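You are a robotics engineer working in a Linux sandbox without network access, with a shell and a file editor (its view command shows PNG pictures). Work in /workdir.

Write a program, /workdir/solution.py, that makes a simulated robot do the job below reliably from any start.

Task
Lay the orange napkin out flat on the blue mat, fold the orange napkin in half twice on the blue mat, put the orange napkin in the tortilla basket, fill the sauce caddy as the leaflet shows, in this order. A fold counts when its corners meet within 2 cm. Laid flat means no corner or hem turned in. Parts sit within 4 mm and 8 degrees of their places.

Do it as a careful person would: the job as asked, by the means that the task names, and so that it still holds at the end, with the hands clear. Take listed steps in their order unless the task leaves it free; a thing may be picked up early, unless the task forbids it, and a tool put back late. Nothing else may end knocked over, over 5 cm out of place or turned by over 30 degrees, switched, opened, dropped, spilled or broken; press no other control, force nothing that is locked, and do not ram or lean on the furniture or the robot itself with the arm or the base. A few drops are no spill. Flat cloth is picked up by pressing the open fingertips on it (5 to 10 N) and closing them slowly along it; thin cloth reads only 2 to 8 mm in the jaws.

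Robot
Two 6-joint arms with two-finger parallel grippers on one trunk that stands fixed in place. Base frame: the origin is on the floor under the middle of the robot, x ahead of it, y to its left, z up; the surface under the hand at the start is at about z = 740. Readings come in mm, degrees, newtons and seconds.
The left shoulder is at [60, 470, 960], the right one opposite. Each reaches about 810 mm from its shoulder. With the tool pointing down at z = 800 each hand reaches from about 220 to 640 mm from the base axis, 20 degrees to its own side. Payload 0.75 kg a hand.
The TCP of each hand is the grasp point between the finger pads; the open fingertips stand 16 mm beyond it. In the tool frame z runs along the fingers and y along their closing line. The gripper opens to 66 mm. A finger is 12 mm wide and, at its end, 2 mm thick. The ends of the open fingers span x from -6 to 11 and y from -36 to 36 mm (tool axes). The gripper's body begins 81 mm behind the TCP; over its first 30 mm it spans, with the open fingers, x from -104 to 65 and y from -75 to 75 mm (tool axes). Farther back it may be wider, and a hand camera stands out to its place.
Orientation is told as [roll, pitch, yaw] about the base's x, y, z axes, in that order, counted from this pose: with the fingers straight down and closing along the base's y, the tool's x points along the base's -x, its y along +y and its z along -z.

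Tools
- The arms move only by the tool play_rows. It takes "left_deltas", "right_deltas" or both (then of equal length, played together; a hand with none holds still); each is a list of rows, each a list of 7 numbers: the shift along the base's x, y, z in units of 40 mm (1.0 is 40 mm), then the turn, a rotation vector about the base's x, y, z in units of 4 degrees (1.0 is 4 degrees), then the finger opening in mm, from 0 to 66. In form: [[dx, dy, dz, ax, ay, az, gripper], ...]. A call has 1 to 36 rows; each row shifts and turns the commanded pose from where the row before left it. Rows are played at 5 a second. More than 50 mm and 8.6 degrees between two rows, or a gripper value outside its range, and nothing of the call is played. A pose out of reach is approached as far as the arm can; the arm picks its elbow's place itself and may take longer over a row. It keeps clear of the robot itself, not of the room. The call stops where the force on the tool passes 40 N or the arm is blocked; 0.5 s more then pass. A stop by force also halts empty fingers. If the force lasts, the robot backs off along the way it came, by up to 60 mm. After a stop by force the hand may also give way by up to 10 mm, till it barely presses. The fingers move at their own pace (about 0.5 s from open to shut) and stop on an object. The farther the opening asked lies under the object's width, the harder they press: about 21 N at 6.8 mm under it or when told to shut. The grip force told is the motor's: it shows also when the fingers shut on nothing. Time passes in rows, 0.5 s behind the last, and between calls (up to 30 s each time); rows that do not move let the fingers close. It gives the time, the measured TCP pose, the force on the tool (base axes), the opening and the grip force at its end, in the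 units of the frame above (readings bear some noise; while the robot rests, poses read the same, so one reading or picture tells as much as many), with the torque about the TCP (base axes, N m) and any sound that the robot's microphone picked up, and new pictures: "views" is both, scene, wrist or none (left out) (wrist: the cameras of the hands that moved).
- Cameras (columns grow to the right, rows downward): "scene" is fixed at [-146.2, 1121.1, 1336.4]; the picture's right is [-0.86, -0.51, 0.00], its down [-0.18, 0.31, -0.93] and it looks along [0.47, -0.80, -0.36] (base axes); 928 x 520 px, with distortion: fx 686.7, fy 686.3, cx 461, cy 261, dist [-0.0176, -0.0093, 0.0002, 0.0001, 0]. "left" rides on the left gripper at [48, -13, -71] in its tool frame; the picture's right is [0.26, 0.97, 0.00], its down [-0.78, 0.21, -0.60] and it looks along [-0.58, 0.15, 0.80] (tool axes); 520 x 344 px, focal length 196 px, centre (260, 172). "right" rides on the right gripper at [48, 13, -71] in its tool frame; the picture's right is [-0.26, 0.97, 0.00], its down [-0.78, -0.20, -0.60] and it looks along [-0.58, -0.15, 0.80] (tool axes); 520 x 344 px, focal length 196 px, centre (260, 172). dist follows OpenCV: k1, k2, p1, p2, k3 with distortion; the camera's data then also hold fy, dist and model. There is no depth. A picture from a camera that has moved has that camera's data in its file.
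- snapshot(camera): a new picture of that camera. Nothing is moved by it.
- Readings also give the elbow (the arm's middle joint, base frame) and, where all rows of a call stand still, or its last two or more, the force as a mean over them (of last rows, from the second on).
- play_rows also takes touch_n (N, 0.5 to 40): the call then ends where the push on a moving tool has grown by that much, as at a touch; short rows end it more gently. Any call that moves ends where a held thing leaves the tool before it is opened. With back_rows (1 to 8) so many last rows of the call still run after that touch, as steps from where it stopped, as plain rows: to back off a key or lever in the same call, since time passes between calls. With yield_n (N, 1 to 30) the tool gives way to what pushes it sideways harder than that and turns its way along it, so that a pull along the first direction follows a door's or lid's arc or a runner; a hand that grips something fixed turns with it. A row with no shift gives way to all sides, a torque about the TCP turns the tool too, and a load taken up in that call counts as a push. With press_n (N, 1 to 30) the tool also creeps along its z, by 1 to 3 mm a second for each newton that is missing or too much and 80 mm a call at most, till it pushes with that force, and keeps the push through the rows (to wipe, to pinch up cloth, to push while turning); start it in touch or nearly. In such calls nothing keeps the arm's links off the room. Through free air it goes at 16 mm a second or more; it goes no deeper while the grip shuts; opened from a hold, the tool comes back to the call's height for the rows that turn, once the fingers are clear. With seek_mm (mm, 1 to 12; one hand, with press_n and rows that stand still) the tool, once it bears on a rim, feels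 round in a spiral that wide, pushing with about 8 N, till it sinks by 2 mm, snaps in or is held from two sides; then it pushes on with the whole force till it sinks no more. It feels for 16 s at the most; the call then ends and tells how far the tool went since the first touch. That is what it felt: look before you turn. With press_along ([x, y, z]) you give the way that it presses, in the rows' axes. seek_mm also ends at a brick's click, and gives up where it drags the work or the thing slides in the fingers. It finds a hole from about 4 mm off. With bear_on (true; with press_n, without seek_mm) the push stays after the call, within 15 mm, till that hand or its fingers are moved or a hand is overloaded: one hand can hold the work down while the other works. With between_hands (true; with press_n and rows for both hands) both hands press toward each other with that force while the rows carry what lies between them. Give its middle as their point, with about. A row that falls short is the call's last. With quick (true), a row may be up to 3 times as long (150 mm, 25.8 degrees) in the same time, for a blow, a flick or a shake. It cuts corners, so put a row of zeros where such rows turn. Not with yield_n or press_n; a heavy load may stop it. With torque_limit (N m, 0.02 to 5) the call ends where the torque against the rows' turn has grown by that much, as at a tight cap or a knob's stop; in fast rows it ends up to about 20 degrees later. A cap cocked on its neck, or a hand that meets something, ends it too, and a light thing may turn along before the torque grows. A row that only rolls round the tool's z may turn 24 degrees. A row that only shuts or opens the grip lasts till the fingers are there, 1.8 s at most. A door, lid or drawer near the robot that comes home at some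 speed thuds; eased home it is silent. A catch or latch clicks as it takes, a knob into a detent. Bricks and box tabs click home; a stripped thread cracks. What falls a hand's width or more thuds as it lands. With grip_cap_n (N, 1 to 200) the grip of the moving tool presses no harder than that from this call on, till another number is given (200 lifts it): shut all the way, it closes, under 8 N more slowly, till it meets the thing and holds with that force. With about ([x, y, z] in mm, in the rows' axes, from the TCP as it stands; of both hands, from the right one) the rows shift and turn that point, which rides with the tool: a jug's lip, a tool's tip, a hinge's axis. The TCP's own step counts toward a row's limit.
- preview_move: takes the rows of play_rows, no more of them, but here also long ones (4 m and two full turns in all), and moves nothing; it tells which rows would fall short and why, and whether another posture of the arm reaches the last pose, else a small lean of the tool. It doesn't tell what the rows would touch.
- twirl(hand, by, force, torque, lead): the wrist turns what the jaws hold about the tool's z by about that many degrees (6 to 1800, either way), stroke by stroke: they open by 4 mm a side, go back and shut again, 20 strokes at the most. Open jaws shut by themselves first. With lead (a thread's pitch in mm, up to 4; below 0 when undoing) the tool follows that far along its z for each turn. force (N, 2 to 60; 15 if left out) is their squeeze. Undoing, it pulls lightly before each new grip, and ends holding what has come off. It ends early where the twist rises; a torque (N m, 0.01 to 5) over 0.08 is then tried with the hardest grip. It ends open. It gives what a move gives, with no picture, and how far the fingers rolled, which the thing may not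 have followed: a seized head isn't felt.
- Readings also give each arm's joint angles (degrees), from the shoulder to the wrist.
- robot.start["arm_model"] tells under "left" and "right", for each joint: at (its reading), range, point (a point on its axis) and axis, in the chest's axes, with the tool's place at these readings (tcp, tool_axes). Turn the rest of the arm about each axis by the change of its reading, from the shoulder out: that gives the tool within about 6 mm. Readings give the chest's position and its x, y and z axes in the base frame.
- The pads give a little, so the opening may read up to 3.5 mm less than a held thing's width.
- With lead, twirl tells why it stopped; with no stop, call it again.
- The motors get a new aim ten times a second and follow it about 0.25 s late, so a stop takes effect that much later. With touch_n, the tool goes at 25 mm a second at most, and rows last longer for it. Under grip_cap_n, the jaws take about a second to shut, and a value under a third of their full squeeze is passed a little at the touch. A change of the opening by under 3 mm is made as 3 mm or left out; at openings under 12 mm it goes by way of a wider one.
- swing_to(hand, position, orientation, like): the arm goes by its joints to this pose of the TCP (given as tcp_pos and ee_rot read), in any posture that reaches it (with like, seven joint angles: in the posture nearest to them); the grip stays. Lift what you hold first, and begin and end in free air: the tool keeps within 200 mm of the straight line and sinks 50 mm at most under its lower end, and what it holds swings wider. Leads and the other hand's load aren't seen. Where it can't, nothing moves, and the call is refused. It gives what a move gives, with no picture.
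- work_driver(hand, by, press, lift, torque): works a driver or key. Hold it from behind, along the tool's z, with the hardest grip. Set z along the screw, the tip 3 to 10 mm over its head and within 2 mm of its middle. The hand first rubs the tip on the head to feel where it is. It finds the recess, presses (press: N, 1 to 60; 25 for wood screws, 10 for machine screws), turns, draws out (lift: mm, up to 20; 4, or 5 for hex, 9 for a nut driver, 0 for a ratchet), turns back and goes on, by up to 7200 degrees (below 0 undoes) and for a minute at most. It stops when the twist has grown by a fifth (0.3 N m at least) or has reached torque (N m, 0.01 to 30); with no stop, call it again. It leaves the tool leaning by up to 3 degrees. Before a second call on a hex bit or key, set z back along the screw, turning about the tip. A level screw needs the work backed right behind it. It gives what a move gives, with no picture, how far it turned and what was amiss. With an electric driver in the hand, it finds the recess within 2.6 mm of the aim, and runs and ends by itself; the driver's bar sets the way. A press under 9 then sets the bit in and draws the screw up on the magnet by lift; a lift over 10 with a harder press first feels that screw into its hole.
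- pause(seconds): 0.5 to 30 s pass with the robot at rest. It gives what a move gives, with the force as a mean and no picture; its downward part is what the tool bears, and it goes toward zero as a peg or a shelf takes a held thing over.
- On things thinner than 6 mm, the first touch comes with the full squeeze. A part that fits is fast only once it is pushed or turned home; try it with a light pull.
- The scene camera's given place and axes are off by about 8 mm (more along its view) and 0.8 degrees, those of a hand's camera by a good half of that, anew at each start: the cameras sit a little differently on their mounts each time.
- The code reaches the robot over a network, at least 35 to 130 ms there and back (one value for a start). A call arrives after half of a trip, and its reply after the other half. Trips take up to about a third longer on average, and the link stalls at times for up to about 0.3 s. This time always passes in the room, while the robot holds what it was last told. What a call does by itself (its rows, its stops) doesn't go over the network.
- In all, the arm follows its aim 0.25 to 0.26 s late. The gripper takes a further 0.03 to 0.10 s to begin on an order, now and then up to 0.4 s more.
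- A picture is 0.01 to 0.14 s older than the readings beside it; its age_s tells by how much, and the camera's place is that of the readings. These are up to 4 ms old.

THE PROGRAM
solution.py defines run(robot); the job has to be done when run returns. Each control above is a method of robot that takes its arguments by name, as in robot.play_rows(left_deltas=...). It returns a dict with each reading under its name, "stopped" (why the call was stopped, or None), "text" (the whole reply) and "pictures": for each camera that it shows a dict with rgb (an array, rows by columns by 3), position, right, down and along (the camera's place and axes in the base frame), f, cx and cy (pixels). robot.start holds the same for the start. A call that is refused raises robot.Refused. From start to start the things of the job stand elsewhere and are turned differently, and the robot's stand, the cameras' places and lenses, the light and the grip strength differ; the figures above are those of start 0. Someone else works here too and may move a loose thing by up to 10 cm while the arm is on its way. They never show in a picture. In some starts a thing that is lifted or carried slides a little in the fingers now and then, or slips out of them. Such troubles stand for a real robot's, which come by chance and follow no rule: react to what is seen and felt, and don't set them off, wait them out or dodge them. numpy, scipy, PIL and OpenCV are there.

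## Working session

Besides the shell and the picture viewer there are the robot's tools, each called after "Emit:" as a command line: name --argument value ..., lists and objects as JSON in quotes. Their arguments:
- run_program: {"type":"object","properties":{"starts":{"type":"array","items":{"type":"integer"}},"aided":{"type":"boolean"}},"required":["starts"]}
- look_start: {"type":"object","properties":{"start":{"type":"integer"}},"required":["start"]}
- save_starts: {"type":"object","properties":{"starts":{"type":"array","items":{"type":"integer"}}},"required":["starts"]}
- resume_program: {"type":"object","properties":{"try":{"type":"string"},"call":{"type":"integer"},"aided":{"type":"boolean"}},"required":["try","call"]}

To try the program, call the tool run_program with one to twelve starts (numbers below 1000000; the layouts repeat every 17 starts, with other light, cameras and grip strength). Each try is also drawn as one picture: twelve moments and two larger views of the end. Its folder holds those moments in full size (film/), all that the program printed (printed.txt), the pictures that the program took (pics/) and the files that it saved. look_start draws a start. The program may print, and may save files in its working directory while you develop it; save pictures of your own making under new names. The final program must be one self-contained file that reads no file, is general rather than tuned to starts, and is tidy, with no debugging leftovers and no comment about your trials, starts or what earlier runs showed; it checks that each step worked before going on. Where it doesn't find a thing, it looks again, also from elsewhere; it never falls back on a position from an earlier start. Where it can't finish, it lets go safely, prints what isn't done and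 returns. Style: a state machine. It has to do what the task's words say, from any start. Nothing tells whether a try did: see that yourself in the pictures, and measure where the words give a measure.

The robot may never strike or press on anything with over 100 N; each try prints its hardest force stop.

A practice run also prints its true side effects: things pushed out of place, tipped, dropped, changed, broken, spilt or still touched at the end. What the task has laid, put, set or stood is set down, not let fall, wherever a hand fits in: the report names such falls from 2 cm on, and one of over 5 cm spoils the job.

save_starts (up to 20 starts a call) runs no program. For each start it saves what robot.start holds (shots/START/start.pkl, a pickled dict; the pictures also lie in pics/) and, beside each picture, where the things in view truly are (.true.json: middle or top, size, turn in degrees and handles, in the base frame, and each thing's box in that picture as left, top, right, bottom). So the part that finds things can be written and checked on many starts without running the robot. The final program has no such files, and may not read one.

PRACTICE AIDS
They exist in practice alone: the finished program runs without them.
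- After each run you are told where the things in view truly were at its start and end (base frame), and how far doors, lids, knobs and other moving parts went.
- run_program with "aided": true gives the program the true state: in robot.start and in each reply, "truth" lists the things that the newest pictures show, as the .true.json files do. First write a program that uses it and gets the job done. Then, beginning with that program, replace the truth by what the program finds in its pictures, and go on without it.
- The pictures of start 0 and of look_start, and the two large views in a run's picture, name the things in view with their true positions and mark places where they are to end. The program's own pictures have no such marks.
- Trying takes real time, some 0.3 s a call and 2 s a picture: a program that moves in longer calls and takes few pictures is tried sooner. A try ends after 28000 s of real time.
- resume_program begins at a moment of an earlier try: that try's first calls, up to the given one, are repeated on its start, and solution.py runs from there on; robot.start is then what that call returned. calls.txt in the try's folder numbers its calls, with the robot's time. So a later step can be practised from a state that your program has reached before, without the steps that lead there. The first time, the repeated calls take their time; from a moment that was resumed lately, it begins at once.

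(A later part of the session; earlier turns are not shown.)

```bash
cd /workdir; cat src/f_cloth.py
```

```text
# ---------------------------------------------------------------- handling cloth

CREEP = 2.5    # a hand slides about so far outward as it starts to press
PRESS = 7.0    # of the fingertips on the cloth, in newtons
DOWN = [0, 0, -1]


class Grab:
    """Where and how a hand pinches cloth; `inward` leads from there into the cloth."""

    def __init__(self, point, inward, opening, heading=None, strict=35.0):
        self.point, self.inward, self.opening, self.strict = np.asarray(point), inward, opening, strict
        self.heading = bearing(inward) if heading is None else heading
        self.roll, self.tilt, self.still = np.zeros(3), 0, False
        self.sink, self.halt = 0, False  # dev

    def vary(self):
        """Change the grab after it has missed."""
        self.point, self.opening = self.point + 3 * self.inward, min(self.opening + 6, OPEN)

    def closing(self):
        """Rows that come to bear and then close the fingers, in an unbroken motion."""
        shares = np.r_[[1] * 6, np.linspace(1, 0, 7), 0, 0]
        if self.halt: shares = np.r_[[1] * 5, 0.8, 0.6, 0.45, 0.45, 0.45, 0.45, 0.25, 0.05, 0, 0]  # dev
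        shifts = -np.diff(shares, prepend=1)[:, None] * at(self.inward * self.still * self.opening / 2, -self.sink) / 40
        return stirred(np.c_[shifts, np.zeros_like(shifts), self.opening * shares])


class EdgeGrab(Grab):
    """One finger, rolled lower, bears beside the cloth and pushes its edge up against the other.

    They meet `depth` inside the edge; with `still`, the inner one stays where it starts.
    """

    def __init__(self, edge, inward, depth, still=False):
        super().__init__(edge + depth * inward, inward, 2 * depth + 22, bearing(inward) + 90, 8.0)
        self.roll, self.still = 5 * at(-across(inward), 0), still
        self.edge, self.depth = edge, depth  # dev
        if not still: self.vary(); self.tilt = RNG.choice([0, 20])  # dev

    def vary(self):
        if self.still: return  # dev
        self.depth = RNG.choice([9, 13, 17]); self.point = self.edge + self.depth * self.inward; self.opening = 2 * self.depth + 20  # dev
        self.roll = RNG.choice([2.5, 5, 7.5]) * at(-across(self.inward), 0); self.sink = RNG.choice([0, 4]); self.halt = RNG.random() < 0.5  # dev


class LineGrab(Grab):
    """The fingers close on a line that runs inward from the edge; `stripe` leads from it to a pale stripe."""

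    def __init__(self, edge, inward, inset, stripe, at_hem=True):
        super().__init__(edge + inset * inward, inward, 43, strict=6.0)
        self.inset, self.stripe, self.at_hem = inset, stripe, at_hem

    def aim(self, cloth):
        """Put the point right by a close view of the cloth."""
        inward, beside = self.inward, across(self.inward)
        p0 = self.point  # dev
        self.point = self.point + beside * cloth.stripe_near(self.point + self.stripe, beside, np.outer([4, 36], inward))
        if self.at_hem:
            self.point = cloth.edge_near(self.point - self.inset * inward, inward) + self.inset * inward
        note('aim', s='%.0f' % bearing(inward), off=(self.point - p0) @ beside, deep=(self.point - p0) @ inward, z=cloth.z, _p=self.point, _in=inward, _inset=self.inset, _stripe=self.stripe)  # dev

    def vary(self):
        self.point, self.inset = self.point + 2 * self.inward, self.inset + 2


def stirred(rows):
    """These rows with a tremor too small to matter, so that each takes its time and no more."""
    rows = np.array(rows, float)
    rows[:, 0] += 0.004 * (-1) ** np.arange(len(rows))
    return rows


class Hands:
    """Pinching, carrying and laying down cloth with one hand or both."""

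    def __init__(self, rig, room):
        self.rig, self.room = rig, room
        self.headings = {}    # of the hands that hold cloth

    def tips(self):
        return {side: self.rig.tip(side) for side in self.headings}

    def survey(self):
        """Both hands rise over the mat; gives their views."""
        x, y = self.room.mat[:2]
        return self.tidied(self.rig.look({
            side: [self.raised(side), pose([x - 85, y + 30 + 150 * arm.sign, 1035], tool(-100 * arm.sign, 5), OPEN)]
            for side, arm in self.rig.arms.items()}))

    def tidied(self, views):
        """These views without the other things that have warm colours."""
        self.room.blank_out(views, ["caddy", *CRUETS])
        return views

    def look_at(self, spot, back=150.0):
        """The view of the nearer hand from so far short of a spot on the table."""
        side = "left" if spot[1] > self.room.mat[1] else "right"
        arm, ways = self.rig.arms[side], {s: self.parked(s) for s in HANDS}
        heading, back = arm.outward(spot), min(back, norm(spot - arm.shoulder[:2]) - 270)
        tilt = bearing([330, back + 48]) - 18
        ways[side][1] = pose(at(spot - back * along(heading), 985), tool(heading, tilt), OPEN)
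        self.rig.travel(ways, rest=2)
        return self.tidied([self.rig.view(side)])[0]

    def close_up(self, side, z=None):
        """What a hand sees of cloth at that height, or else at that of its own fingertips."""
        axes, tip = self.rig.arms[side].pose()
        return CloseUp(self.rig.view(side), z or tip[2] - 5.2 * abs(axes[2, 0]))

    def raised(self, side, z=890.0):
        """A waypoint straight over the hand."""
        tip = self.rig.tip(side)
        return pose() if tip[2] > z - 15 else pose(at(tip, z))

    def parked(self, side):
        """The way of an idle hand to where it hinders nothing."""
        sign = self.rig.arms[side].sign
        return [self.raised(side), pose([340, 330 * sign, 1010], tool(-65 * sign, 5), OPEN)]

    def withdraw(self):
        self.rig.travel({side: self.parked(side) for side in HANDS})

    def approach(self, goals, grips):
        """Bring hands over their (tip, axes) goals, an idle one out of the way; true if they got there."""
        ways = {side: self.parked(side) for side in HANDS}
        for side, (tip, axes) in goals.items():
            ways[side] = [self.raised(side), pose(at(tip, 885), axes, grips[side]),
                          pose(tip + 45 * UP, axes), pose(tip + 18 * UP, pace=20)]
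        # Hands that end one behind the other take their places and turn before they close in.
        if len(goals) == 2 and goals["left"][0][1] - goals["right"][0][1] < 90:
            for side, (tip, axes) in goals.items():
                ways[side].insert(1, pose(at(tip + [0, 85 * self.rig.arms[side].sign, 0], 885), axes, grips[side]))
        return self.rig.travel(ways) and all(norm(self.rig.tip(side) - tip - 18 * UP) < 25
                                             for side, (tip, _) in goals.items())

    def plan(self, grabs):
        """Stances for {hand: Grab}, or None if there are none."""
        return self.room.together({side: self.room.stances(side, grab) for side, grab in grabs.items()})

    def landing(self, side, grab):
        """Where to aim the fingertips so that they come to bear on the grab's point."""
        return at(grab.point - CREEP * along(self.rig.arms[side].outward(grab.point)), MAT_Z)

    def hover(self, grabs, stances):
        """Bring the open fingers just over their points; true if they got there."""
        return self.approach({side: (self.landing(side, grab), stances[side][2]) for side, grab in grabs.items()},
                             {side: grab.opening for side, grab in grabs.items()})

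    def land(self, grabs, stances):
        """Lower the open fingers to the cloth; for a line, try until they are seen to bear on it."""
        rig, aims = self.rig, {side: self.landing(side, grab) for side, grab in grabs.items()}
        for tries_left in (3, 2, 1, 0):
            rig.move({side: pose(aim + 5 * UP, stances[side][2], pace=7) for side, aim in aims.items()})
            if not (tries_left and all(isinstance(grab, LineGrab) for grab in grabs.values())):
                return
            rig.play({side: stirred([[0] * 6 + [grabs[side].opening]] * 5) for side in aims},
                     press_n=PRESS - 2, press_along=DOWN)
            for side in list(aims):
                grab = grabs[side]
                grab.aim(self.close_up(side))
                miss = grab.point - rig.tip(side)[:2]
                note('landed', s=side[0], miss=np.array([miss @ across(grab.inward), miss @ grab.inward]))  # dev
                aims[side] += at(0.75 * miss, 0)
                if abs(miss @ across(grab.inward)) < 2.2 and abs(miss @ grab.inward) < 0.3 * grab.inset:
                    del aims[side]
            if not aims:
                return
            rig.move({side: [pose(rig.tip(side) + 9 * UP, pace=9), pose(aim + 16 * UP, pace=9)]
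                      for side, aim in aims.items()})

    def pinch(self, grabs, stances):
        """From just above, pinch the cloth and lift it a little; a hand that gets none tries again."""
        rig, empty = self.rig, dict(grabs)
        for attempt in range(3):
            if attempt:
                for side, grab in empty.items():
                    old = grab.roll  # dev
                    grab.vary()
                    stances[side] = stances[side][:2] + (turn(grab.roll - old) @ stances[side][2],)  # dev
                rig.move({side: [pose(self.landing(side, grab) + 20 * UP, stances[side][2], grab.opening), pose()]
                          for side, grab in empty.items()})
            self.land(empty, stances)
            self.squeeze(empty)
            w0 = {s: rig.arms[s].width for s in empty}; t0 = {s: rig.arms[s].pose() for s in empty}  # dev
            if isinstance([*empty.values()][0], (LineGrab, EdgeGrab)): [rig.picture(s) for s in empty]; note('tuck', _points={s: (g.point, g.inward) for s, g in empty.items()})  # dev
            rig.move({side: [pose(rig.tip(side) + 14 * UP, pace=7), pose()] for side in empty})
            pinched(rig, grabs, empty, attempt, w0, t0)  # dev
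            empty = {side: grab for side, grab in empty.items() if not self.grips(side)}
            if not empty:
                break
        self.headings = {side: stances[side][1] for side in grabs}
        return not empty

    def squeeze(self, grabs):
        """Press the open fingertips on the cloth and close them slowly, until they bite."""
        rig = self.rig
        rig.play({side: grab.closing() for side, grab in grabs.items()}, press_n=PRESS, press_along=DOWN)
        OPT['first'] = {s: (rig.arms[s].width, rig.reply[s + "_finger_force"], bool(rig.stopped)) for s in grabs}  # dev
        for force in (PRESS - 1, 3):
            if all(rig.arms[side].width < 9 and rig.reply[side + "_finger_force"] > 14 for side in grabs):
                break
            rig.play(dict.fromkeys(grabs, stirred(np.zeros((3, 7)))), press_n=force, press_along=DOWN)

    def unpinch(self, grabs):
        """Undo a pinch: press the fingers down again and open them along the cloth."""
        rig, grabs = self.rig, {side: grabs[side] for side in self.headings}
        if not grabs:
            return
        rig.move({side: pose(at(grab.point, MAT_Z + 6), pace=8) for side, grab in grabs.items()})
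        rig.play({side: stirred([[0] * 6 + [opening] for opening in (0, 0, 0, 0, 12, 18, 24, 30, 30)])
                  for side in grabs}, press_n=3, press_along=DOWN)
        rig.move({side: pose(rig.tip(side) + 45 * UP, pace=12) for side in grabs})
        self.headings = {}

    def grips(self, side):
        return 0.4 < self.rig.arms[side].width < 15

    def holding(self):
        return all(map(self.grips, self.headings))

    def forget_empty(self):
        """Hands that have lost the cloth move out of the way."""
        for side in list(self.headings):
            if not self.grips(side):
                del self.headings[side]
                self.rig.move({side: self.parked(side)})

    def carry(self, path, **options):
        """Take the held cloth through ({hand: point}, pace) waypoints; true if it is still held."""
        ways = {side: [] for side in self.headings}
        for tips, pace in path:
            axes = self.room.carrying(tips, self.headings)
            for side in ways:
                ways[side].append(pose(tips[side], axes[side], pace=pace))
        return self.rig.move(ways, **options) and self.holding()

    def shake(self):
        """Jerk the held cloth up and down, so that its folds fall open."""
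        rows = [[0, 0, step, 0, 0, 0, 0] for step in (0.75, -1.5, 1.5, -1.5, 0.75, 0, 0)]
        self.rig.play(dict.fromkeys(self.headings, rows), quick=True)

    def release(self, opening=50.0):
        """Open where the hands are, then draw them up."""
        if self.headings:
            self.rig.move({side: [pose(grip=opening), pose(), pose(), pose(), pose(tip + 45 * UP, pace=15)]
                           for side, tip in self.tips().items()})
        self.headings = {}

    def slip_off(self, onward, dip=0.0):
        """Loosen the fingers and draw them on, so much lower, so that the held edge falls that way."""
        step = at(onward, 0)
        self.rig.move({side: [pose(grip=14), pose(tip - dip * UP, pace=7), pose(tip + 14 * step - dip * UP, pace=7),
                              pose(tip + 26 * step - dip * UP, grip=20, pace=7),
                              pose(tip + 28 * step + 50 * UP, grip=40, pace=16)]
                       for side, tip in self.tips().items()})
        self.headings = {}

    def set_down(self):
        """Lower what is held and let go of it."""
        if self.headings:
            self.rig.move({side: pose(at(tip, MAT_Z + 16), pace=20) for side, tip in self.tips().items()})
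            self.release()

    def poise(self, spots, heading, floor):
        """Bring shut fingers just over these spots; gives each hand's (tip, axes) there, or None."""
        stances = self.plan({side: Grab(spot, along(heading), 0, strict=20) for side, spot in spots.items()})
        goals = {side: (at(spots[side], floor), stance[2]) for side, stance in (stances or {}).items()}
        if goals and self.approach(goals, dict.fromkeys(spots, 0)):
            self.rig.move(dict.fromkeys(spots, pose()))
            return goals
        return None

    def nudge(self, goals, shifts):
        """From their poise, the fingers press lightly on the top layer, draw it along and come back."""
        rig = self.rig
        rig.move({side: pose(tip + 6 * UP, axes, pace=7) for side, (tip, axes) in goals.items()})
        rig.play(dict.fromkeys(goals, stirred(np.zeros((5, 7)))), press_n=2.5, press_along=DOWN)
        ends = {side: rig.tip(side)[:2] + shift for side, shift in shifts.items()}
        for _ in range(4):
            rests = {side: end - rig.tip(side)[:2] for side, end in ends.items()}
            if max(map(norm, rests.values())) < 1.5:
                break
            rig.play({side: [[*rest / 160, 0, 0, 0, 0, 0]] * 4 for side, rest in rests.items()},
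                     press_n=2.5, press_along=DOWN)
        rig.move({side: [pose(rig.tip(side) + 22 * UP, pace=11), pose(tip + 20 * UP, axes, pace=12)]
                  for side, (tip, axes) in goals.items()}, rest=1)
        note('nudged', **{s[0]: np.round(shifts[s]).tolist() for s in shifts})  # dev
```

```bash
cd /workdir; cat src/g_napkin.py
```

```text
# ---------------------------------------------------------------- spreading the napkin

class Spreader:
    """Lays the napkin out by lifting it at two tips, again and again, until these are two corners."""

    def __init__(self, hands):
        self.hands, self.rig, self.room = hands, hands.rig, hands.room
        x, y = self.room.mat[:2]
        self.home = np.array([max(x - 30, 415), min(y + 36, -18)])    # the middle of the spread napkin
        self.shuns = []     # points where taking hold led nowhere
        self.let_go = []    # points where the fingers last left the napkin
        self.shares = []    # how much of it showed before each lift by two tips, since the last by one
        self.stalls = 0     # how many of these lifts in a row gained nothing

    def improve(self, sheet):
        """Lift the napkin and lay it down once more; false if no part of it is in reach."""
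        share = sheet.area / SIZE ** 2
        self.stalls = self.stalls + 1 if share < min(0.6, max(self.shares, default=0) + 0.05) else 0
        self.shuns += self.let_go * bool(self.stalls)
        self.shares.append(share)
        stuck = self.stalls >= 3 or len(self.shares) >= 14 or is_folded(sheet, 1)
        if self.lies_on_mat(sheet) and not stuck and self.spread(sheet):
            return True
        self.shares = []
        return self.draw_out(sheet)

    def lies_on_mat(self, sheet):
        return mat_distance(sheet.middle, self.room.mat) < 20

    def is_ready(self, sheet):
        """Whether it lies flat on the mat, within reach; a small flaw that keeps coming back is let be."""
        return (sheet.is_flat(slack=min(sum(share > 0.9 for share in self.shares) / 2, 4))
                and abs(bearing(sheet.axes[0])) < 18 and np.abs(sheet.middle - self.home).max() < 45
                and mat_distance(sheet.corners, self.room.mat).max() < 5)

    def merit(self, sheet, tip):
        """How well worth taking a tip is. What trailed farthest behind the hands is mostly a corner."""
        behind = norm(sheet.outline - np.mean(self.let_go or [sheet.middle], 0))
        trailed = bool(self.let_go) and behind[tip] > max(behind.max() - 15, 280 - 40 * len(self.let_go))
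        shunned = sum(norm(sheet.outline[tip] - other) < 45 for other in self.shuns[-4:])
        return max(sheet.cornerness(tip), 0.9 * (trailed and sheet.area < 0.6 * SIZE ** 2)) - 0.6 * shunned

    def take(self, grabs, stances):
        """Pinch the napkin; lets go again unless every hand holds cloth."""
        self.let_go = []
        if self.hands.hover(grabs, stances) and self.hands.pinch(grabs, stances):
            self.shuns.clear()
            return True
        note('untaken')  # dev
        self.shuns += [grab.point for side, grab in grabs.items() if not self.hands.grips(side)]
        self.hands.release(45)
        return False

    def draw_out(self, sheet, depth=26.0):
        """Lift the napkin by one tip and draw it out across the mat; false if no tip is in reach."""
        order = sorted(sheet.tips, key=lambda tip: -norm(sheet.outline[tip] - sheet.middle)
                       - 100 * self.merit(sheet, tip))
        spots = [sheet.inside(tip, depth) for tip in order] + [(sheet.middle, along(0))]
        for point, inward in spots:
            for side in HANDS[::1 if point[1] > self.room.mat[1] - 20 else -1]:
                grabs = {side: Grab(point, inward, 46, strict=45)}
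                stances = self.hands.plan(grabs)
                if stances:
                    note('one', side=side, xy=point)  # dev
                    if self.take(grabs, stances):
                        self.hands.carry([({side: at(self.rig.tip(side), 900)}, 45)])
                        self.trail(side)
                    return True
        return False

    def trail(self, side):
        """Let the napkin hang from one hand, then trail it onto the mat."""
        hands, sign = self.hands, self.rig.arms[side].sign
        hands.headings[side] = -45 * sign
        first, last = self.room.mat[:2] + [-170, -90 * sign], self.room.mat[:2] + [125, 140 * sign]
        if hands.carry([({side: at(self.room.mat[:2] + [0, 150 * sign], 1170)}, 45)]):
            hands.carry([({side: at(first + share * (last - first), z)}, 42)
                         for share, z in ((0, 1170), (0.15, 1090), (0.6, 900), (1, MAT_Z + 14))])
            self.let_go = [last]
        hands.release()

    def pairs(self, sheet):
        """Pairs of tips, those first that are most like two corners with a hem between them."""
        ranked = []
        for pair in itertools.combinations(sheet.tips, 2):
            span = sheet.outline[pair[0]] - sheet.outline[pair[1]]
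            length, hem = norm(span), sheet.hem_between(*pair)
            if length > 150:
                score = hem + 0.4 * min(length, SIZE) - 1.5 * max(length - SIZE - 10, 0)
                score += 30 * abs(span[1]) / length - 80 * (length < 250 and sheet.area > 0.58 * SIZE ** 2)
                score += sum(100 * self.merit(sheet, tip) for tip in pair)
                ranked.append((-score, pair, hem))
        return [entry[1:] for entry in sorted(ranked)[:8]]

    @staticmethod
    def grabs_for(sheet, pair, hem, by_edge):
        """Ways to take two tips, one in each hand: (grabs, turn that squares them, penalty)."""
        for tips in (pair, pair[::-1]):
            left, right = sheet.outline[list(tips)]
            leftward = unit(left - right)
            swing = wrap(90 - bearing(leftward))
            if abs(swing) > 112:
                continue
            if not by_edge:
                yield {side: Grab(*sheet.inside(tip, 25), 46) for side, tip in zip(HANDS, tips)}, swing, 4.0
            if (hem > 0.6 * norm(left - right) and (hem > 240 or min(sheet.bend[list(tips)]) > 45)
                    and not is_folded(sheet, 2)):
                inward = across(leftward) * np.sign(across(leftward) @ (sheet.middle - left))
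                edges = [sheet.outline[norm(sheet.outline - point + 8 * inward).argmin()]
                         for point in (left - 12 * leftward, right + 12 * leftward)]
                yield {side: EdgeGrab(edge, inward, 13) for side, edge in zip(HANDS, edges)}, swing, 0.0

    def spread(self, sheet):
        """Take two tips, let the napkin hang taut between them and lay it out; false if none will do."""
        # Only a grip on the very edge leaves no lasting tuck, so it comes first once the corners lie free.
        for by_edge, (pair, hem) in itertools.product((sheet.area > 0.6 * SIZE ** 2, False), self.pairs(sheet)):
            options = []
            for grabs, swing, penalty in self.grabs_for(sheet, pair, hem, by_edge):
                stances = self.hands.plan(grabs)
                if stances:
                    cost = sum(stance[0] for stance in stances.values()) + (swing / 70) ** 2 + penalty
                    options.append((cost, grabs, stances, swing))
            if options:
                _, grabs, stances, swing = min(options, key=lambda option: option[0])
                note('two', a=grabs['left'].point, b=grabs['right'].point, hem=hem, psi=swing, edge=isinstance(grabs['left'], EdgeGrab), way=1)  # dev
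                if self.take(grabs, stances):
                    self.lay_out(swing, 135 if isinstance(grabs["left"], EdgeGrab) else 131)
                return True
        return False

    def lay_out(self, swing, widest):
        """Hang the napkin squarely in front of the table and trail it onto the mat.

        The table's edge wipes its foot, so that no corner turns under.
        """
        rig, hands = self.rig, self.hands
        tips = hands.tips()
        half = min(norm(tips["left"] - tips["right"]) / 2, widest) - 8

        def both(x, z):
            return {side: at(self.home + [x, arm.sign * half], z) for side, arm in rig.arms.items()}

        held = hands.carry([({side: at(tip, 860) for side, tip in tips.items()}, 45)])
        for side in HANDS:
            hands.headings[side] += swing
        if held and hands.carry([(both(-85, 1110), 45)]):
            half = self.draw_taut(widest) - 2
            note('taut', span=2 * half + 4)  # dev
            if self.shares[-1] < 0.45:
                hands.shake()
            end = SIZE / 2 - 10
            if hands.holding() and hands.carry(
                    [(both(end - back, z), pace) for back, z, pace in (
                        (392, 1110, 45), (385, 1003, 30), (255, 990, 26), (190, 930, 36), (40, 790, 40),
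                        (0, MAT_Z + 18, 20))]):
                self.let_go = [tip[:2] + [15, 0] for tip in hands.tips().values()]
                hands.slip_off(along(0), dip=11)
                return
        self.after_slip()

    def draw_taut(self, widest):
        """The hands part until they feel the pull; gives half their distance."""
        rig = self.rig
        rig.move({side: pose(rig.tip(side) + [0, 3 * arm.sign, 0], pace=4) for side, arm in rig.arms.items()})
        rest = widest - norm(rig.tip("left") - rig.tip("right")) / 2
        if rest > 2:
            steps = int(np.ceil(rest / 5))
            rig.play({side: [[0, arm.sign * rest / steps / 40, 0, 0, 0, 0, 0]] * steps
                      for side, arm in rig.arms.items()}, touch_n=4)
        return norm(rig.tip("left") - rig.tip("right")) / 2

    def after_slip(self):
        """Bring down what is still held."""
        hands = self.hands
        note('slip', why=self.rig.stopped)  # dev
        hands.forget_empty()
        if len(hands.headings) == 1 and hands.tips().popitem()[1][2] > MAT_Z + 110:
            self.trail(*hands.headings)
        elif hands.headings:
            hands.carry([({side: at(tip, MAT_Z + 16) for side, tip in hands.tips().items()}, 30)])
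            hands.release()


# ---------------------------------------------------------------- folding the napkin and putting it away

HALF = 147.0    # from the hems to the crease of a true fold
STRIP = 7.5     # so much of the lower hem is left bare after the first fold, for the fingers to catch


class Folder:
    """Folds the napkin by lifting its midline and trailing it down again; draws it into the basket."""

    def __init__(self, hands, flat):
        self.hands, self.rig, self.margins = hands, hands.rig, flat.margins()
        self.home = np.array([max(hands.room.mat[0] - 172, 313) + HALF / 2, -34])    # of the halved napkin
        self.strip = STRIP    # as it was last seen
        self.misses = 0       # how often the second fold has failed
        self.deeper = 0       # how much farther in than at its end the two hems are to be pinched

    def middle_stripe(self, first, second):
        """How far the middle stripe lies from the midline between two hems, towards the second."""
        return (self.margins[first] - self.margins[second]) / 2

    def take_line(self, grabs, stances, layers):
        """Pinch both ends of a line; true if both hands hold."""
        if not (stances and self.hands.hover(grabs, stances)):
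            return False
        for side, grab in grabs.items():
            grab.aim(self.hands.close_up(side, MAT_Z + 2 * layers))
        return self.hands.pinch(grabs, stances)

    def hang_and_lay(self, stances, spine, onward, run):
        """Lift the held midline until the halves hang, and trail them over `run` so that it ends at `spine`.

        The hems touch down sliding, so that no corner turns under.
        """
        hands, tips, line = self.hands, self.hands.tips(), across(onward)
        half = norm(tips["left"] - tips["right"]) / 2 + 1.5
        swing = turn([0, 0, wrap(bearing(line) - bearing(tips["left"] - tips["right"]))])
        path = (run, 150, 22), (run, 146, 22), (run - 62, 116, 16), (0.35 * run, 62, 22), (12, 18, 14)
        ways = {side: [pose(at(tip, MAT_Z + 150), pace=22)] + [
            pose(at(spine - back * onward + self.rig.arms[side].sign * half * line, MAT_Z + height),
                 swing @ stances[side][2], pace=pace) for back, height, pace in path]
            for side, tip in tips.items()}
        return self.lay_down(ways, onward)

    def lay_down(self, ways, onward):
        """Carry the held edge to the ends of these ways and let go; false if it got lost."""
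        if self.rig.move(ways) and self.hands.holding():
            self.hands.slip_off(onward)
            return True
        note('lost', why=self.rig.stopped)  # dev
        self.hands.set_down()
        return False

    def fold_once(self, flat):
        """The near half ends on top of the far half."""
        (away, rightward), corners = flat.axes, flat.corners
        stripe = self.middle_stripe("near", "far") * away
        grabs = {side: LineGrab(corners[ends].mean(0), sign * rightward, 11, stripe)
                 for side, ends, sign in (("left", [0, 3], 1), ("right", [1, 2], -1))}
        stances = self.hands.plan(grabs)
        if not self.take_line(grabs, stances, 1):
            self.hands.unpinch(grabs)
            return False
        return self.hang_and_lay(stances, self.home + [HALF / 2, 0], along(0), 215)

    def fold_twice(self, halved):
        """The right half ends on top of the left. The left hand, leaning, catches the bare lower hem."""
        away, rightward = halved.axes
        hem, heading = halved.edge_near(halved.corners[:2].mean(0), away), bearing(away)
        stripe = self.middle_stripe("left", "right") * rightward
        grabs = {"left": LineGrab(hem, away, max(self.strip + 0.5 + self.deeper, 6.5), stripe),
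                 "right": LineGrab(halved.edge_near(hem + HALF * away, -away), -away, 15, stripe, at_hem=False)}
        crease, arm = at(grabs["right"].point, MAT_Z), self.rig.arms["right"]
        tilt = min(range(0, 20, 2), key=lambda tilt: max(arm.overreach(tool(heading, tilt), crease), 0))
        stances = {"left": (0, heading, tool(heading, 27 + tilt)), "right": (0, heading, tool(heading, tilt))}
        if not (self.take_line(grabs, stances, 2) and self.both_layers_rise(grabs["left"])):
            self.hands.unpinch(grabs)
            return False
        return self.hang_and_lay(stances, self.home + [-4, 56], along(90), 182)

    def both_layers_rise(self, grab):
        """Lift a little more and see whether the mat has come bare where the hem lay."""
        self.rig.move({side: pose(at(tip, MAT_Z + 34), pace=10) for side, tip in self.hands.tips().items()}, rest=1)
        view = self.rig.view("left")
        pixels = view.project([at(grab.point + (depth - grab.inset) * grab.inward + aside * across(grab.inward), MAT_Z + 1)
                               for depth in (3, 5, 7, 9) for aside in (-4, 0, 4)])
        bare = np.mean(sample(view.rgb[..., 2], pixels) > sample(view.rgb[..., 0], pixels))
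        both = self.rig.arms["left"].width > 1.9
        note('mid2', bare=100 * bare, w=self.rig.arms['left'].width, inset=float(grab.inset))  # dev
        self.deeper += -2 if bare < 0.5 else 0 if both else 2
        return bare >= 0.5 and both

    def mend(self, halved):
        """Draw the top layer square, with an even strip of the lower hem left bare; true once it lies so."""
        hands, (away, rightward), corners = self.hands, halved.axes, halved.corners
        hems = {side: halved.edge_near(corners[:2].mean(0) + aside * rightward, away)
                for side, aside in zip(HANDS, (-92, 92))}
        goals = hands.poise({side: hem + 48 * away for side, hem in hems.items()}, bearing(away), MAT_Z + 4)
        overhangs = 2 * (halved.sides()[[3, 1]] - HALF - 2.5)
        for attempt in range(5 if goals else 0):
            views = {side: hands.close_up(side, MAT_Z + 2.5) for side in HANDS}
            strips = np.array([views[side].bare_strip(hems[side], away, self.margins["near"]) for side in HANDS])
            flanks = np.array([max(views[side].bare_strip(corner + 45 * away, way * rightward, self.margins[side]), 0)
                               for side, corner, way in zip(HANDS, corners, (1, -1))])
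            note('strips', mm=np.r_[strips, flanks], _hems=hems, _away=away, P=REC.state())  # dev
            if flanks.sum() > 15 + 10 * (abs(strips[0] - strips[1]) > 10):
                return False    # a side is turned in
            # Where nothing lies bare, the top layer overhangs, and the side is longer for it.
            shifts = STRIP - np.where(strips > 3.5, strips, -np.maximum(overhangs, 0))
            aside = flanks[1] - flanks[0]
            if np.abs(shifts).max() < 2.6 + attempt / 3 and abs(aside) < 5 + attempt:
                self.strip = strips.mean()
                return True
            overhangs -= shifts
            hands.nudge(goals, {side: shift * away + (0.8 * aside - arm.sign) * rightward
                                for (side, arm), shift in zip(self.rig.arms.items(), shifts)})
        return False

    def put_away(self, folded, basket):
        """Take the napkin by its spine and trail it over the rim into the basket."""
        hands, inward = self.hands, folded.axes[1]
        grabs = {"left": EdgeGrab(folded.edge_near(folded.corners[[0, 3]].mean(0), inward), inward, 18.5, True)}
        stances = hands.plan(grabs)
        if not (stances and hands.hover(grabs, stances) and hands.pinch(grabs, stances)):
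            hands.release()
            return False
        self.rig.picture('left'); note('taken', _c=REC.corners() if REC.truth else None)  # dev
        start, ahead = self.rig.tip("left")[:2], along(90 + basket[2])
        end = basket[:2] + 40 * ahead
        guides = np.array([start, start - 110 * inward, end - 170 * ahead, end])
        tail, way = start + 90 * inward, []
        for u in np.linspace(0, 1, 15)[1:]:
            point = np.dot([(1 - u) ** 3, 3 * u * (1 - u) ** 2, 3 * u * u * (1 - u), u ** 3], guides)
            pull = unit(point - tail)
            tail = point - 90 * pull
            height = np.interp(norm(end - point), [0, 25, 115, 200, 300], [20, 32, 65, 65, 24])
            heading = stances["left"][1] + wrap(bearing(pull) - bearing(-inward))
            way.append(pose(at(point, MAT_Z + height), tool(heading), pace=22))
        return self.lay_down({"left": way}, ahead)


def is_folded(sheet, quarters):
    """Whether the outline is about that of so many quarters of the napkin, side by side."""
    sides = np.tile([quarters * HALF, HALF], 2)
    return 0.85 < sheet.area / (quarters * HALF ** 2) < 1.3 and np.abs(sheet.sides() - sides - 3).max() < 24


def is_neat(sheet, slack):
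    """Whether the outline is that of four quarters squarely on one another."""
    sides = HALF + 2 + np.array([0, STRIP / 2, -1, STRIP / 2])
    return is_folded(sheet, 1) and np.abs(sheet.sides() - sides).max() < 7 + slack


def lies_in(sheet, basket):
    return np.abs((sheet.outline - basket[:2]) @ turn2(basket[2])).max() < BASKET_HALF - 4
```

```bash
cd /workdir; cat src/m_job.py src/z_dev.py
```

```text
# ---------------------------------------------------------------- the job

STEPS = ("lay the napkin out flat", "fold the napkin in half twice", "put the napkin in the basket",
         "fill the sauce caddy")
# Spots to look at for the napkin and the basket, and other places from which to look for the rest.
SPOTS = np.array([(630, 300), (370, 340), (520, 450), (680, 100), (290, 150), (450, -350)], float)
SHIFTS = [(0, 0, 0), (30, 45, -15), (-20, -50, 10)]


class Job:
    """A state machine: each state does one step or one check, and gives the next state."""

    # How often each state may be entered.
    LIMITS = {"calibrate": 3, "look_around": 3, "spread": 80, "fold_once": 12, "check_halved": 30,
              "fold_twice": 24, "check_folded": 16, "put_away": 8, "check_basket": 12,
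              "take_stock": 14, "stand_up": 6, "fill": 20, "check_caddy": 1}

    def __init__(self, robot):
        self.robot, self.rig = robot, Rig(robot)
        self.hands = self.spreader = self.folder = self.filler = None
        self.napkin = self.basket = None    # as they were last seen
        self.done = 0                       # how many of the STEPS
        self.visits = dict.fromkeys(self.LIMITS, 0)
        self.repeats = 0                    # how often the state has followed on itself

    def run(self):
        state = self.calibrate
        state = OPT.pop('from', state)  # dev
        try:
            while state:
                state = enter(self, state)  # dev
                name = state.__name__
                self.visits[name] += 1
                if self.visits[name] > self.LIMITS[name]:
                    raise Trouble(f"too many tries at '{name.replace('_', ' ')}'")
                following = state()
                self.repeats = self.repeats + 1 if following == state else 0
                state = following
        except (Trouble, self.robot.Refused) as trouble:
            self.give_up(trouble)

    def give_up(self, trouble):
        """Set down what is held, lift the hands and tell what is left."""
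        try:
            if self.hands:
                self.hands.set_down()
                self.filler.put_back()
                self.hands.withdraw()
        except self.robot.Refused as refusal:
            print(f"The hands could not be withdrawn: {refusal}")
        print(f"Stopped: {trouble}. Not done: {'; '.join(STEPS[self.done:])}.")
        if self.done == 3:
            print(f"Not in the caddy: {', '.join(self.filler.waiting) or 'unknown'}.")

    # ------------------------------------------------------------ finding things

    def viewpoint(self, name):
        """Another shift of the hand for each visit of a state."""
        return SHIFTS[(self.visits[name] - 1) % len(SHIFTS)]

    def on_mat(self):
        self.napkin = Sheet(self.hands.survey(), self.hands.room.mat, self.hands.room.mat)
        note('look', st=self.st, area=self.napkin.area / 900, **(dict(sides=self.napkin.sides(), blunt=self.napkin.blunt(), hem=self.napkin.hemmed()) if self.napkin.area > 15000 else {}))  # dev
        return self.napkin

    def find_napkin(self):
        """The napkin, on the mat or anywhere round it."""
        napkin = self.on_mat()
        if napkin.area and self.spreader.lies_on_mat(napkin):
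            return napkin
        for spot in [napkin.middle, *SPOTS] if napkin.area else SPOTS:
            for _ in range(2):
                napkin = Sheet([self.hands.look_at(spot)], self.hands.room.mat, spot, 220, MAT_Z + 8)
                note('heap', area=napkin.area / 900)  # dev
                if not napkin.area or norm(napkin.middle - spot) < 70:
                    break
                spot = napkin.middle
            if napkin.area:
                return napkin
        raise Trouble("the napkin is not to be seen")

    def find_basket(self):
        """Look for the basket from more and more places; true once it is found."""
        views = []
        for spot in [SPOTS[1] if self.basket is None else self.basket[:2], *SPOTS[:5]]:
            views.append(self.hands.look_at(spot))
            basket = find_basket(views)
            if basket is not None:
                self.basket = basket
                self.hands.room.posts["basket"] = basket_posts(basket)
                note('basket', at=basket)  # dev
                return True
        return False

    # ------------------------------------------------------------ the states

    def calibrate(self):
        mat = survey(self.rig, lift=25 * self.repeats)
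        if mat is None:
            return self.calibrate
        self.hands = Hands(self.rig, Room(self.rig.arms, mat))
        self.spreader, self.filler = Spreader(self.hands), Filler(self.hands)
        note('cal', mat=mat, _arms={h: a.errors for h, a in self.rig.arms.items()})  # dev
        return self.look_around

    def look_around(self):
        """Learn what stands round the mat, so as to keep clear of it."""
        if not self.filler.take_stock(SHIFTS[self.repeats]) and self.repeats < 2:
            return self.look_around
        if not self.find_basket():
            raise Trouble("the basket is not to be seen")
        return self.spread

    def spread(self):
        self.done = 0
        napkin = self.find_napkin()
        if self.spreader.is_ready(napkin):
            self.done, self.folder = 1, Folder(self.hands, napkin)
            return self.fold_once
        if not self.spreader.improve(napkin):
            raise Trouble("the napkin is out of reach")
        return self.spread

    def fold_once(self):
        return self.check_halved if self.folder.fold_once(self.napkin) else self.spread

    def check_halved(self):
        napkin = self.on_mat()
        return self.fold_twice if is_folded(napkin, 2) and self.folder.mend(napkin) else self.spread

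    def fold_twice(self):
        if self.folder.fold_twice(self.napkin):
            return self.check_folded
        self.folder.misses += 1
        return self.check_halved if self.folder.misses < 4 else self.spread

    def check_folded(self):
        if not is_neat(self.on_mat(), slack=self.visits["check_folded"] / 2):
            return self.spread
        self.done = 2
        return self.put_away

    def put_away(self):
        if not self.find_basket():
            raise Trouble("the basket is not to be seen")
        return self.check_basket if self.folder.put_away(self.napkin, self.basket) else self.check_folded

    def check_basket(self):
        """The napkin must lie in the basket with its corners still together."""
        view = self.hands.look_at(self.basket[:2], back=0)
        napkin = Sheet([view], self.hands.room.mat, self.basket, 180, BASKET_FLOOR + 6)
        note('inbasket', area=napkin.area / 900, **(dict(sides=napkin.sides(), off=np.abs((napkin.outline - self.basket[:2]) @ turn2(self.basket[2])).max()) if napkin.area else {}))  # dev
        if not (is_folded(napkin, 1) and lies_in(napkin, self.basket)):
            return self.spread
        self.done = 3
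        return self.take_stock

    def take_stock(self):
        self.rig.move({"left": self.hands.parked("left")})
        found = self.filler.take_stock(self.viewpoint("take_stock"))
        if not self.filler.waiting:
            return self.check_caddy
        return self.fill if found else self.stand_up

    def stand_up(self):
        """What does not stand on the table may have fallen over."""
        self.filler.stand_up(self.viewpoint("stand_up"))
        return self.take_stock

    def fill(self):
        if not self.filler.set_next():
            return self.take_stock
        return self.fill if self.filler.waiting else self.check_caddy

    def check_caddy(self):
        if not self.filler.all_stand(SHIFTS):
            raise Trouble("not every thing is seen standing in the caddy")
        self.done = 4
        self.hands.withdraw()
        print("Done: the napkin lies folded in the basket and the caddy is filled.")
        return None


def run(robot):
    Job(robot).run()


# ======== development harness ========
import pickle, os, time, sys, re, traceback, io, zlib, glob
class Rec:
    def __init__(s, robot):
        globals()['REC']=s; s._r=robot; s.start=robot.start; s.Refused=robot.Refused; s.truth={}; s.n=0; s.f=open('log.pkl','wb'); s.txt=open('dev.txt','w',buffering=1); s.t=0
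        s.num=int(re.search(r'start(\d+)',os.getcwd()).group(1)); s.keep('start',{},robot.start)
    def keep(s,name,k,r):
        for t in r.get('truth',[]) or []: s.truth[t['name']+('T' if 'top' in t else '')]=t
        q=dict(r); q['pictures']={c:dict(p,rgb=cv2.imencode('.jpg',p['rgb'][...,::-1],[cv2.IMWRITE_JPEG_QUALITY,98,cv2.IMWRITE_JPEG_SAMPLING_FACTOR,cv2.IMWRITE_JPEG_SAMPLING_FACTOR_444])[1].tobytes()) for c,p in (r.get('pictures') or {}).items()}
        s.put(name,k,q)
    def put(s,name,k,q): pickle.dump((s.n,name,k,q),s.f); s.f.flush()
    def say(s,*a): print(*a,file=s.txt)
    def mark(s,name,/,**k): s.put('mark',dict(k,name=name),{}); s.say('==',name,' '.join('%s=%s'%(a,str(np.round(b,1).tolist() if isinstance(b,(np.ndarray,float)) else b).replace(' ','')) for a,b in k.items() if not a.startswith('_')),s.state() if name in('look','inbasket','heap','over') else '')
    def state(s):
        n=s.truth.get('orange napkin')
        if not n: return ''
        c=np.array(n['own_corners']); D=norm(c[:,None,:2]-c[None,:,:2])
        return 'C%s P%s D%.0f o%s'%(str(c.astype(int).tolist()).replace(' ',''),str(np.sort(D[np.triu_indices(4,1)]).round().astype(int).tolist()).replace(' ',''),norm(c[:,None]-c).max(),n['lies_open'])
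    def corners(s): return np.array(s.truth['orange napkin']['own_corners'])
    def __getattr__(s,name):
        def f(**k):
            t=time.time(); r=getattr(s._r,name)(**k); s.n+=1; s.keep(name,k,r); s.t=r.get('t') or s.t
            n=[x for x in r.get('truth',[]) or [] if 'napkin' in x['name']]
            s.say(s.n,name[:5],'w%.0f'%(time.time()-t),'t',r.get('t'),{a:b for a,b in k.items() if 'deltas' not in a and a!='views'} or '',r.get('stopped') or '',*re.findall(r'(\w+) hand out of reach.*?\((.*?;.*?)\)',r.get('text','')),
                  *['%s %s %s F%s w%s'%(h[0],np.round(r[h+'_tcp_pos']).astype(int),np.round(r[h+'_ee_rot']).astype(int),np.round(r[h+'_force']).astype(int),r[h+'_gripper_width']) for h in HANDS if h+'_deltas' in k and h+'_tcp_pos' in r],
                  'C %s %s'%(str(np.array(n[0]['own_corners'],int).tolist()).replace(' ',''),n[0]['lies_open']) if n else '', r.get('sound') or '')
            return r
        return f
def note(name,**k): REC.mark(name,**k)
class _P(pickle.Pickler):
    def persistent_id(s,o):
        if o is globals().get('REC'): return 'robot'
        if isinstance(o,type) and o.__name__ in ('Job','Rig','Arm','Room','Hands','Spreader','Folder','Filler','Sheet','View','Grab','EdgeGrab','LineGrab'): return 'cls:'+o.__name__
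class _U(pickle.Unpickler):
    def persistent_load(s,p): return globals().get('REC') if p=='robot' else globals()[p[4:]]
def thaw(b): return _U(io.BytesIO(zlib.decompress(b))).load()
def redirect(job,name): return name
def enter(job,state):
    globals()['JOB']=job
    name=redirect(job,state.__name__); job.st=name
    keep=job.rig.reply; job.rig.reply={k:v for k,v in keep.items() if k!='pictures'}
    nap=job.napkin
    if name not in('fold_once','fold_twice','put_away'): job.napkin=None
    b=io.BytesIO(); _P(b).dump(job); job.napkin=nap
    note('state',to=name,n=REC.n,t=REC.t,_job=zlib.compress(b.getvalue(),1))
    return getattr(job,name)
_move=Rig.move
def _watched(rig,ways,*a,**k):
    job=globals().get('JOB')
    if not job or not job.hands: return _move(rig,ways,*a,**k)
    room=job.hands.room; W=in_step(ways); P={s:x.pose() for s,x in rig.arms.items()}; gr=999; ga=rig.closest(ways)
    but=job.filler.waiting[0] if job.st=='fill' and job.filler.waiting else None
    for n in range(max(map(len,W.values()))):
        Q=dict(P)
        for s,w in W.items(): Q[s]=(P[s][0] if w[n][1] is None else w[n][1],P[s][1] if w[n][0] is None else np.array(w[n][0],float)); Q[s]=(rig.arms[s].leaned(Q[s][1],Q[s][0]),Q[s][1])
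        for u in np.linspace(0,1,7)[1:]:
            for s in W: gr=min(gr,room.gap(rig.arms[s].balls(turn(turn_of(Q[s][0]@P[s][0].T)*u)@P[s][0],P[s][1]+(Q[s][1]-P[s][1])*u,40),but))
        P=Q
    if ga<15 or gr<3: REC.say('   !! gap arms %.0f room %.0f'%(ga,gr))
    r=_move(rig,ways,*a,**k)
    e={s[0]:np.round(rig.tip(s)-P[s][1],1).tolist() for s in W if norm(rig.tip(s)-P[s][1])>5}
    if e: REC.say('   miss',e)
    return r
Rig.move=_watched
def resume(robot,src,call):
    "the job of an earlier try as it was at that call"
    L=[]; f=open(glob.glob(f'/workdir/runs/{src}')[0]+'/log.pkl','rb')
    while True:
        try: L.append(pickle.load(f))
        except Exception: break
    k=[k for n,name,k,r in L if name=='mark' and k['name']=='state' and n==call][-1]
    st=dict(L[0][3]); st.update({a:v for a,v in robot.start.items() if a!='arm_model'}); robot.start=st
    robot=Rec(robot); job=thaw(k['_job'])
    robot.mark('cal',mat=job.hands.room.mat,_arms={h:a.errors for h,a in job.rig.arms.items()})
    robot.run=int(re.search(r'/(\d+)_start',os.getcwd()).group(1))
    return job,getattr(job,k['to'])
def dev_drop(f):
    if f.held.name not in OPT.get('drop',[]): return False
    OPT['drop'].remove(f.held.name); rig=f.rig; p=f.held.foot(); d=OPT.get('dropdir',0)
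    f.bring([(p+14*UP,10),(at(p,885),30)],f.held.heading)
    c=plane((330,-560),(480,-280),0)[::10,::10,:2].reshape(-1,2); P=f.room.posts_but(f.held.name); q=c[(norm(c[:,None]-P[:,:2])-P[:,2]).min(1).argmax()]
    ax=turn(50*at(along(d),0))@tool(f.arm.outward(q),0)
    rig.move({'right':[pose(at(q,930),tool(f.arm.outward(q),0),pace=30),pose(at(q,880),ax,pace=20),pose(),pose(grip=66),pose()]})
    f.let_go(58); note('dropped'); return True
OPT=dict(); RNG=np.random.default_rng(0)
def pinched(rig,grabs,empty,attempt,w0,t0):
    for s in empty:
        g=grabs[s]; R=t0[s][0]; y=R[:,1]*np.sign(R[:2,1]@g.inward)
        REC.mark('pinch',s=s[0],k='SE'[1-g.still] if isinstance(g,EdgeGrab) else 'N',n=attempt,op=round(g.opening),roll=round(norm(g.roll)),F=PRESS,w=(OPT['first'][s][0],w0[s],rig.arms[s].width),rl=float(np.degrees(np.arcsin(y[2]))),
                 par=[float(x) for x in (getattr(g,'depth',0),norm(g.roll),g.sink,g.halt,np.degrees(np.arcsin(-R[2,0])).round())],_st=JOB.st,_first=OPT['first'][s],_pose=t0[s],_point=g.point,_inward=g.inward,_ok=rig.arms[s].width>0.4)
```

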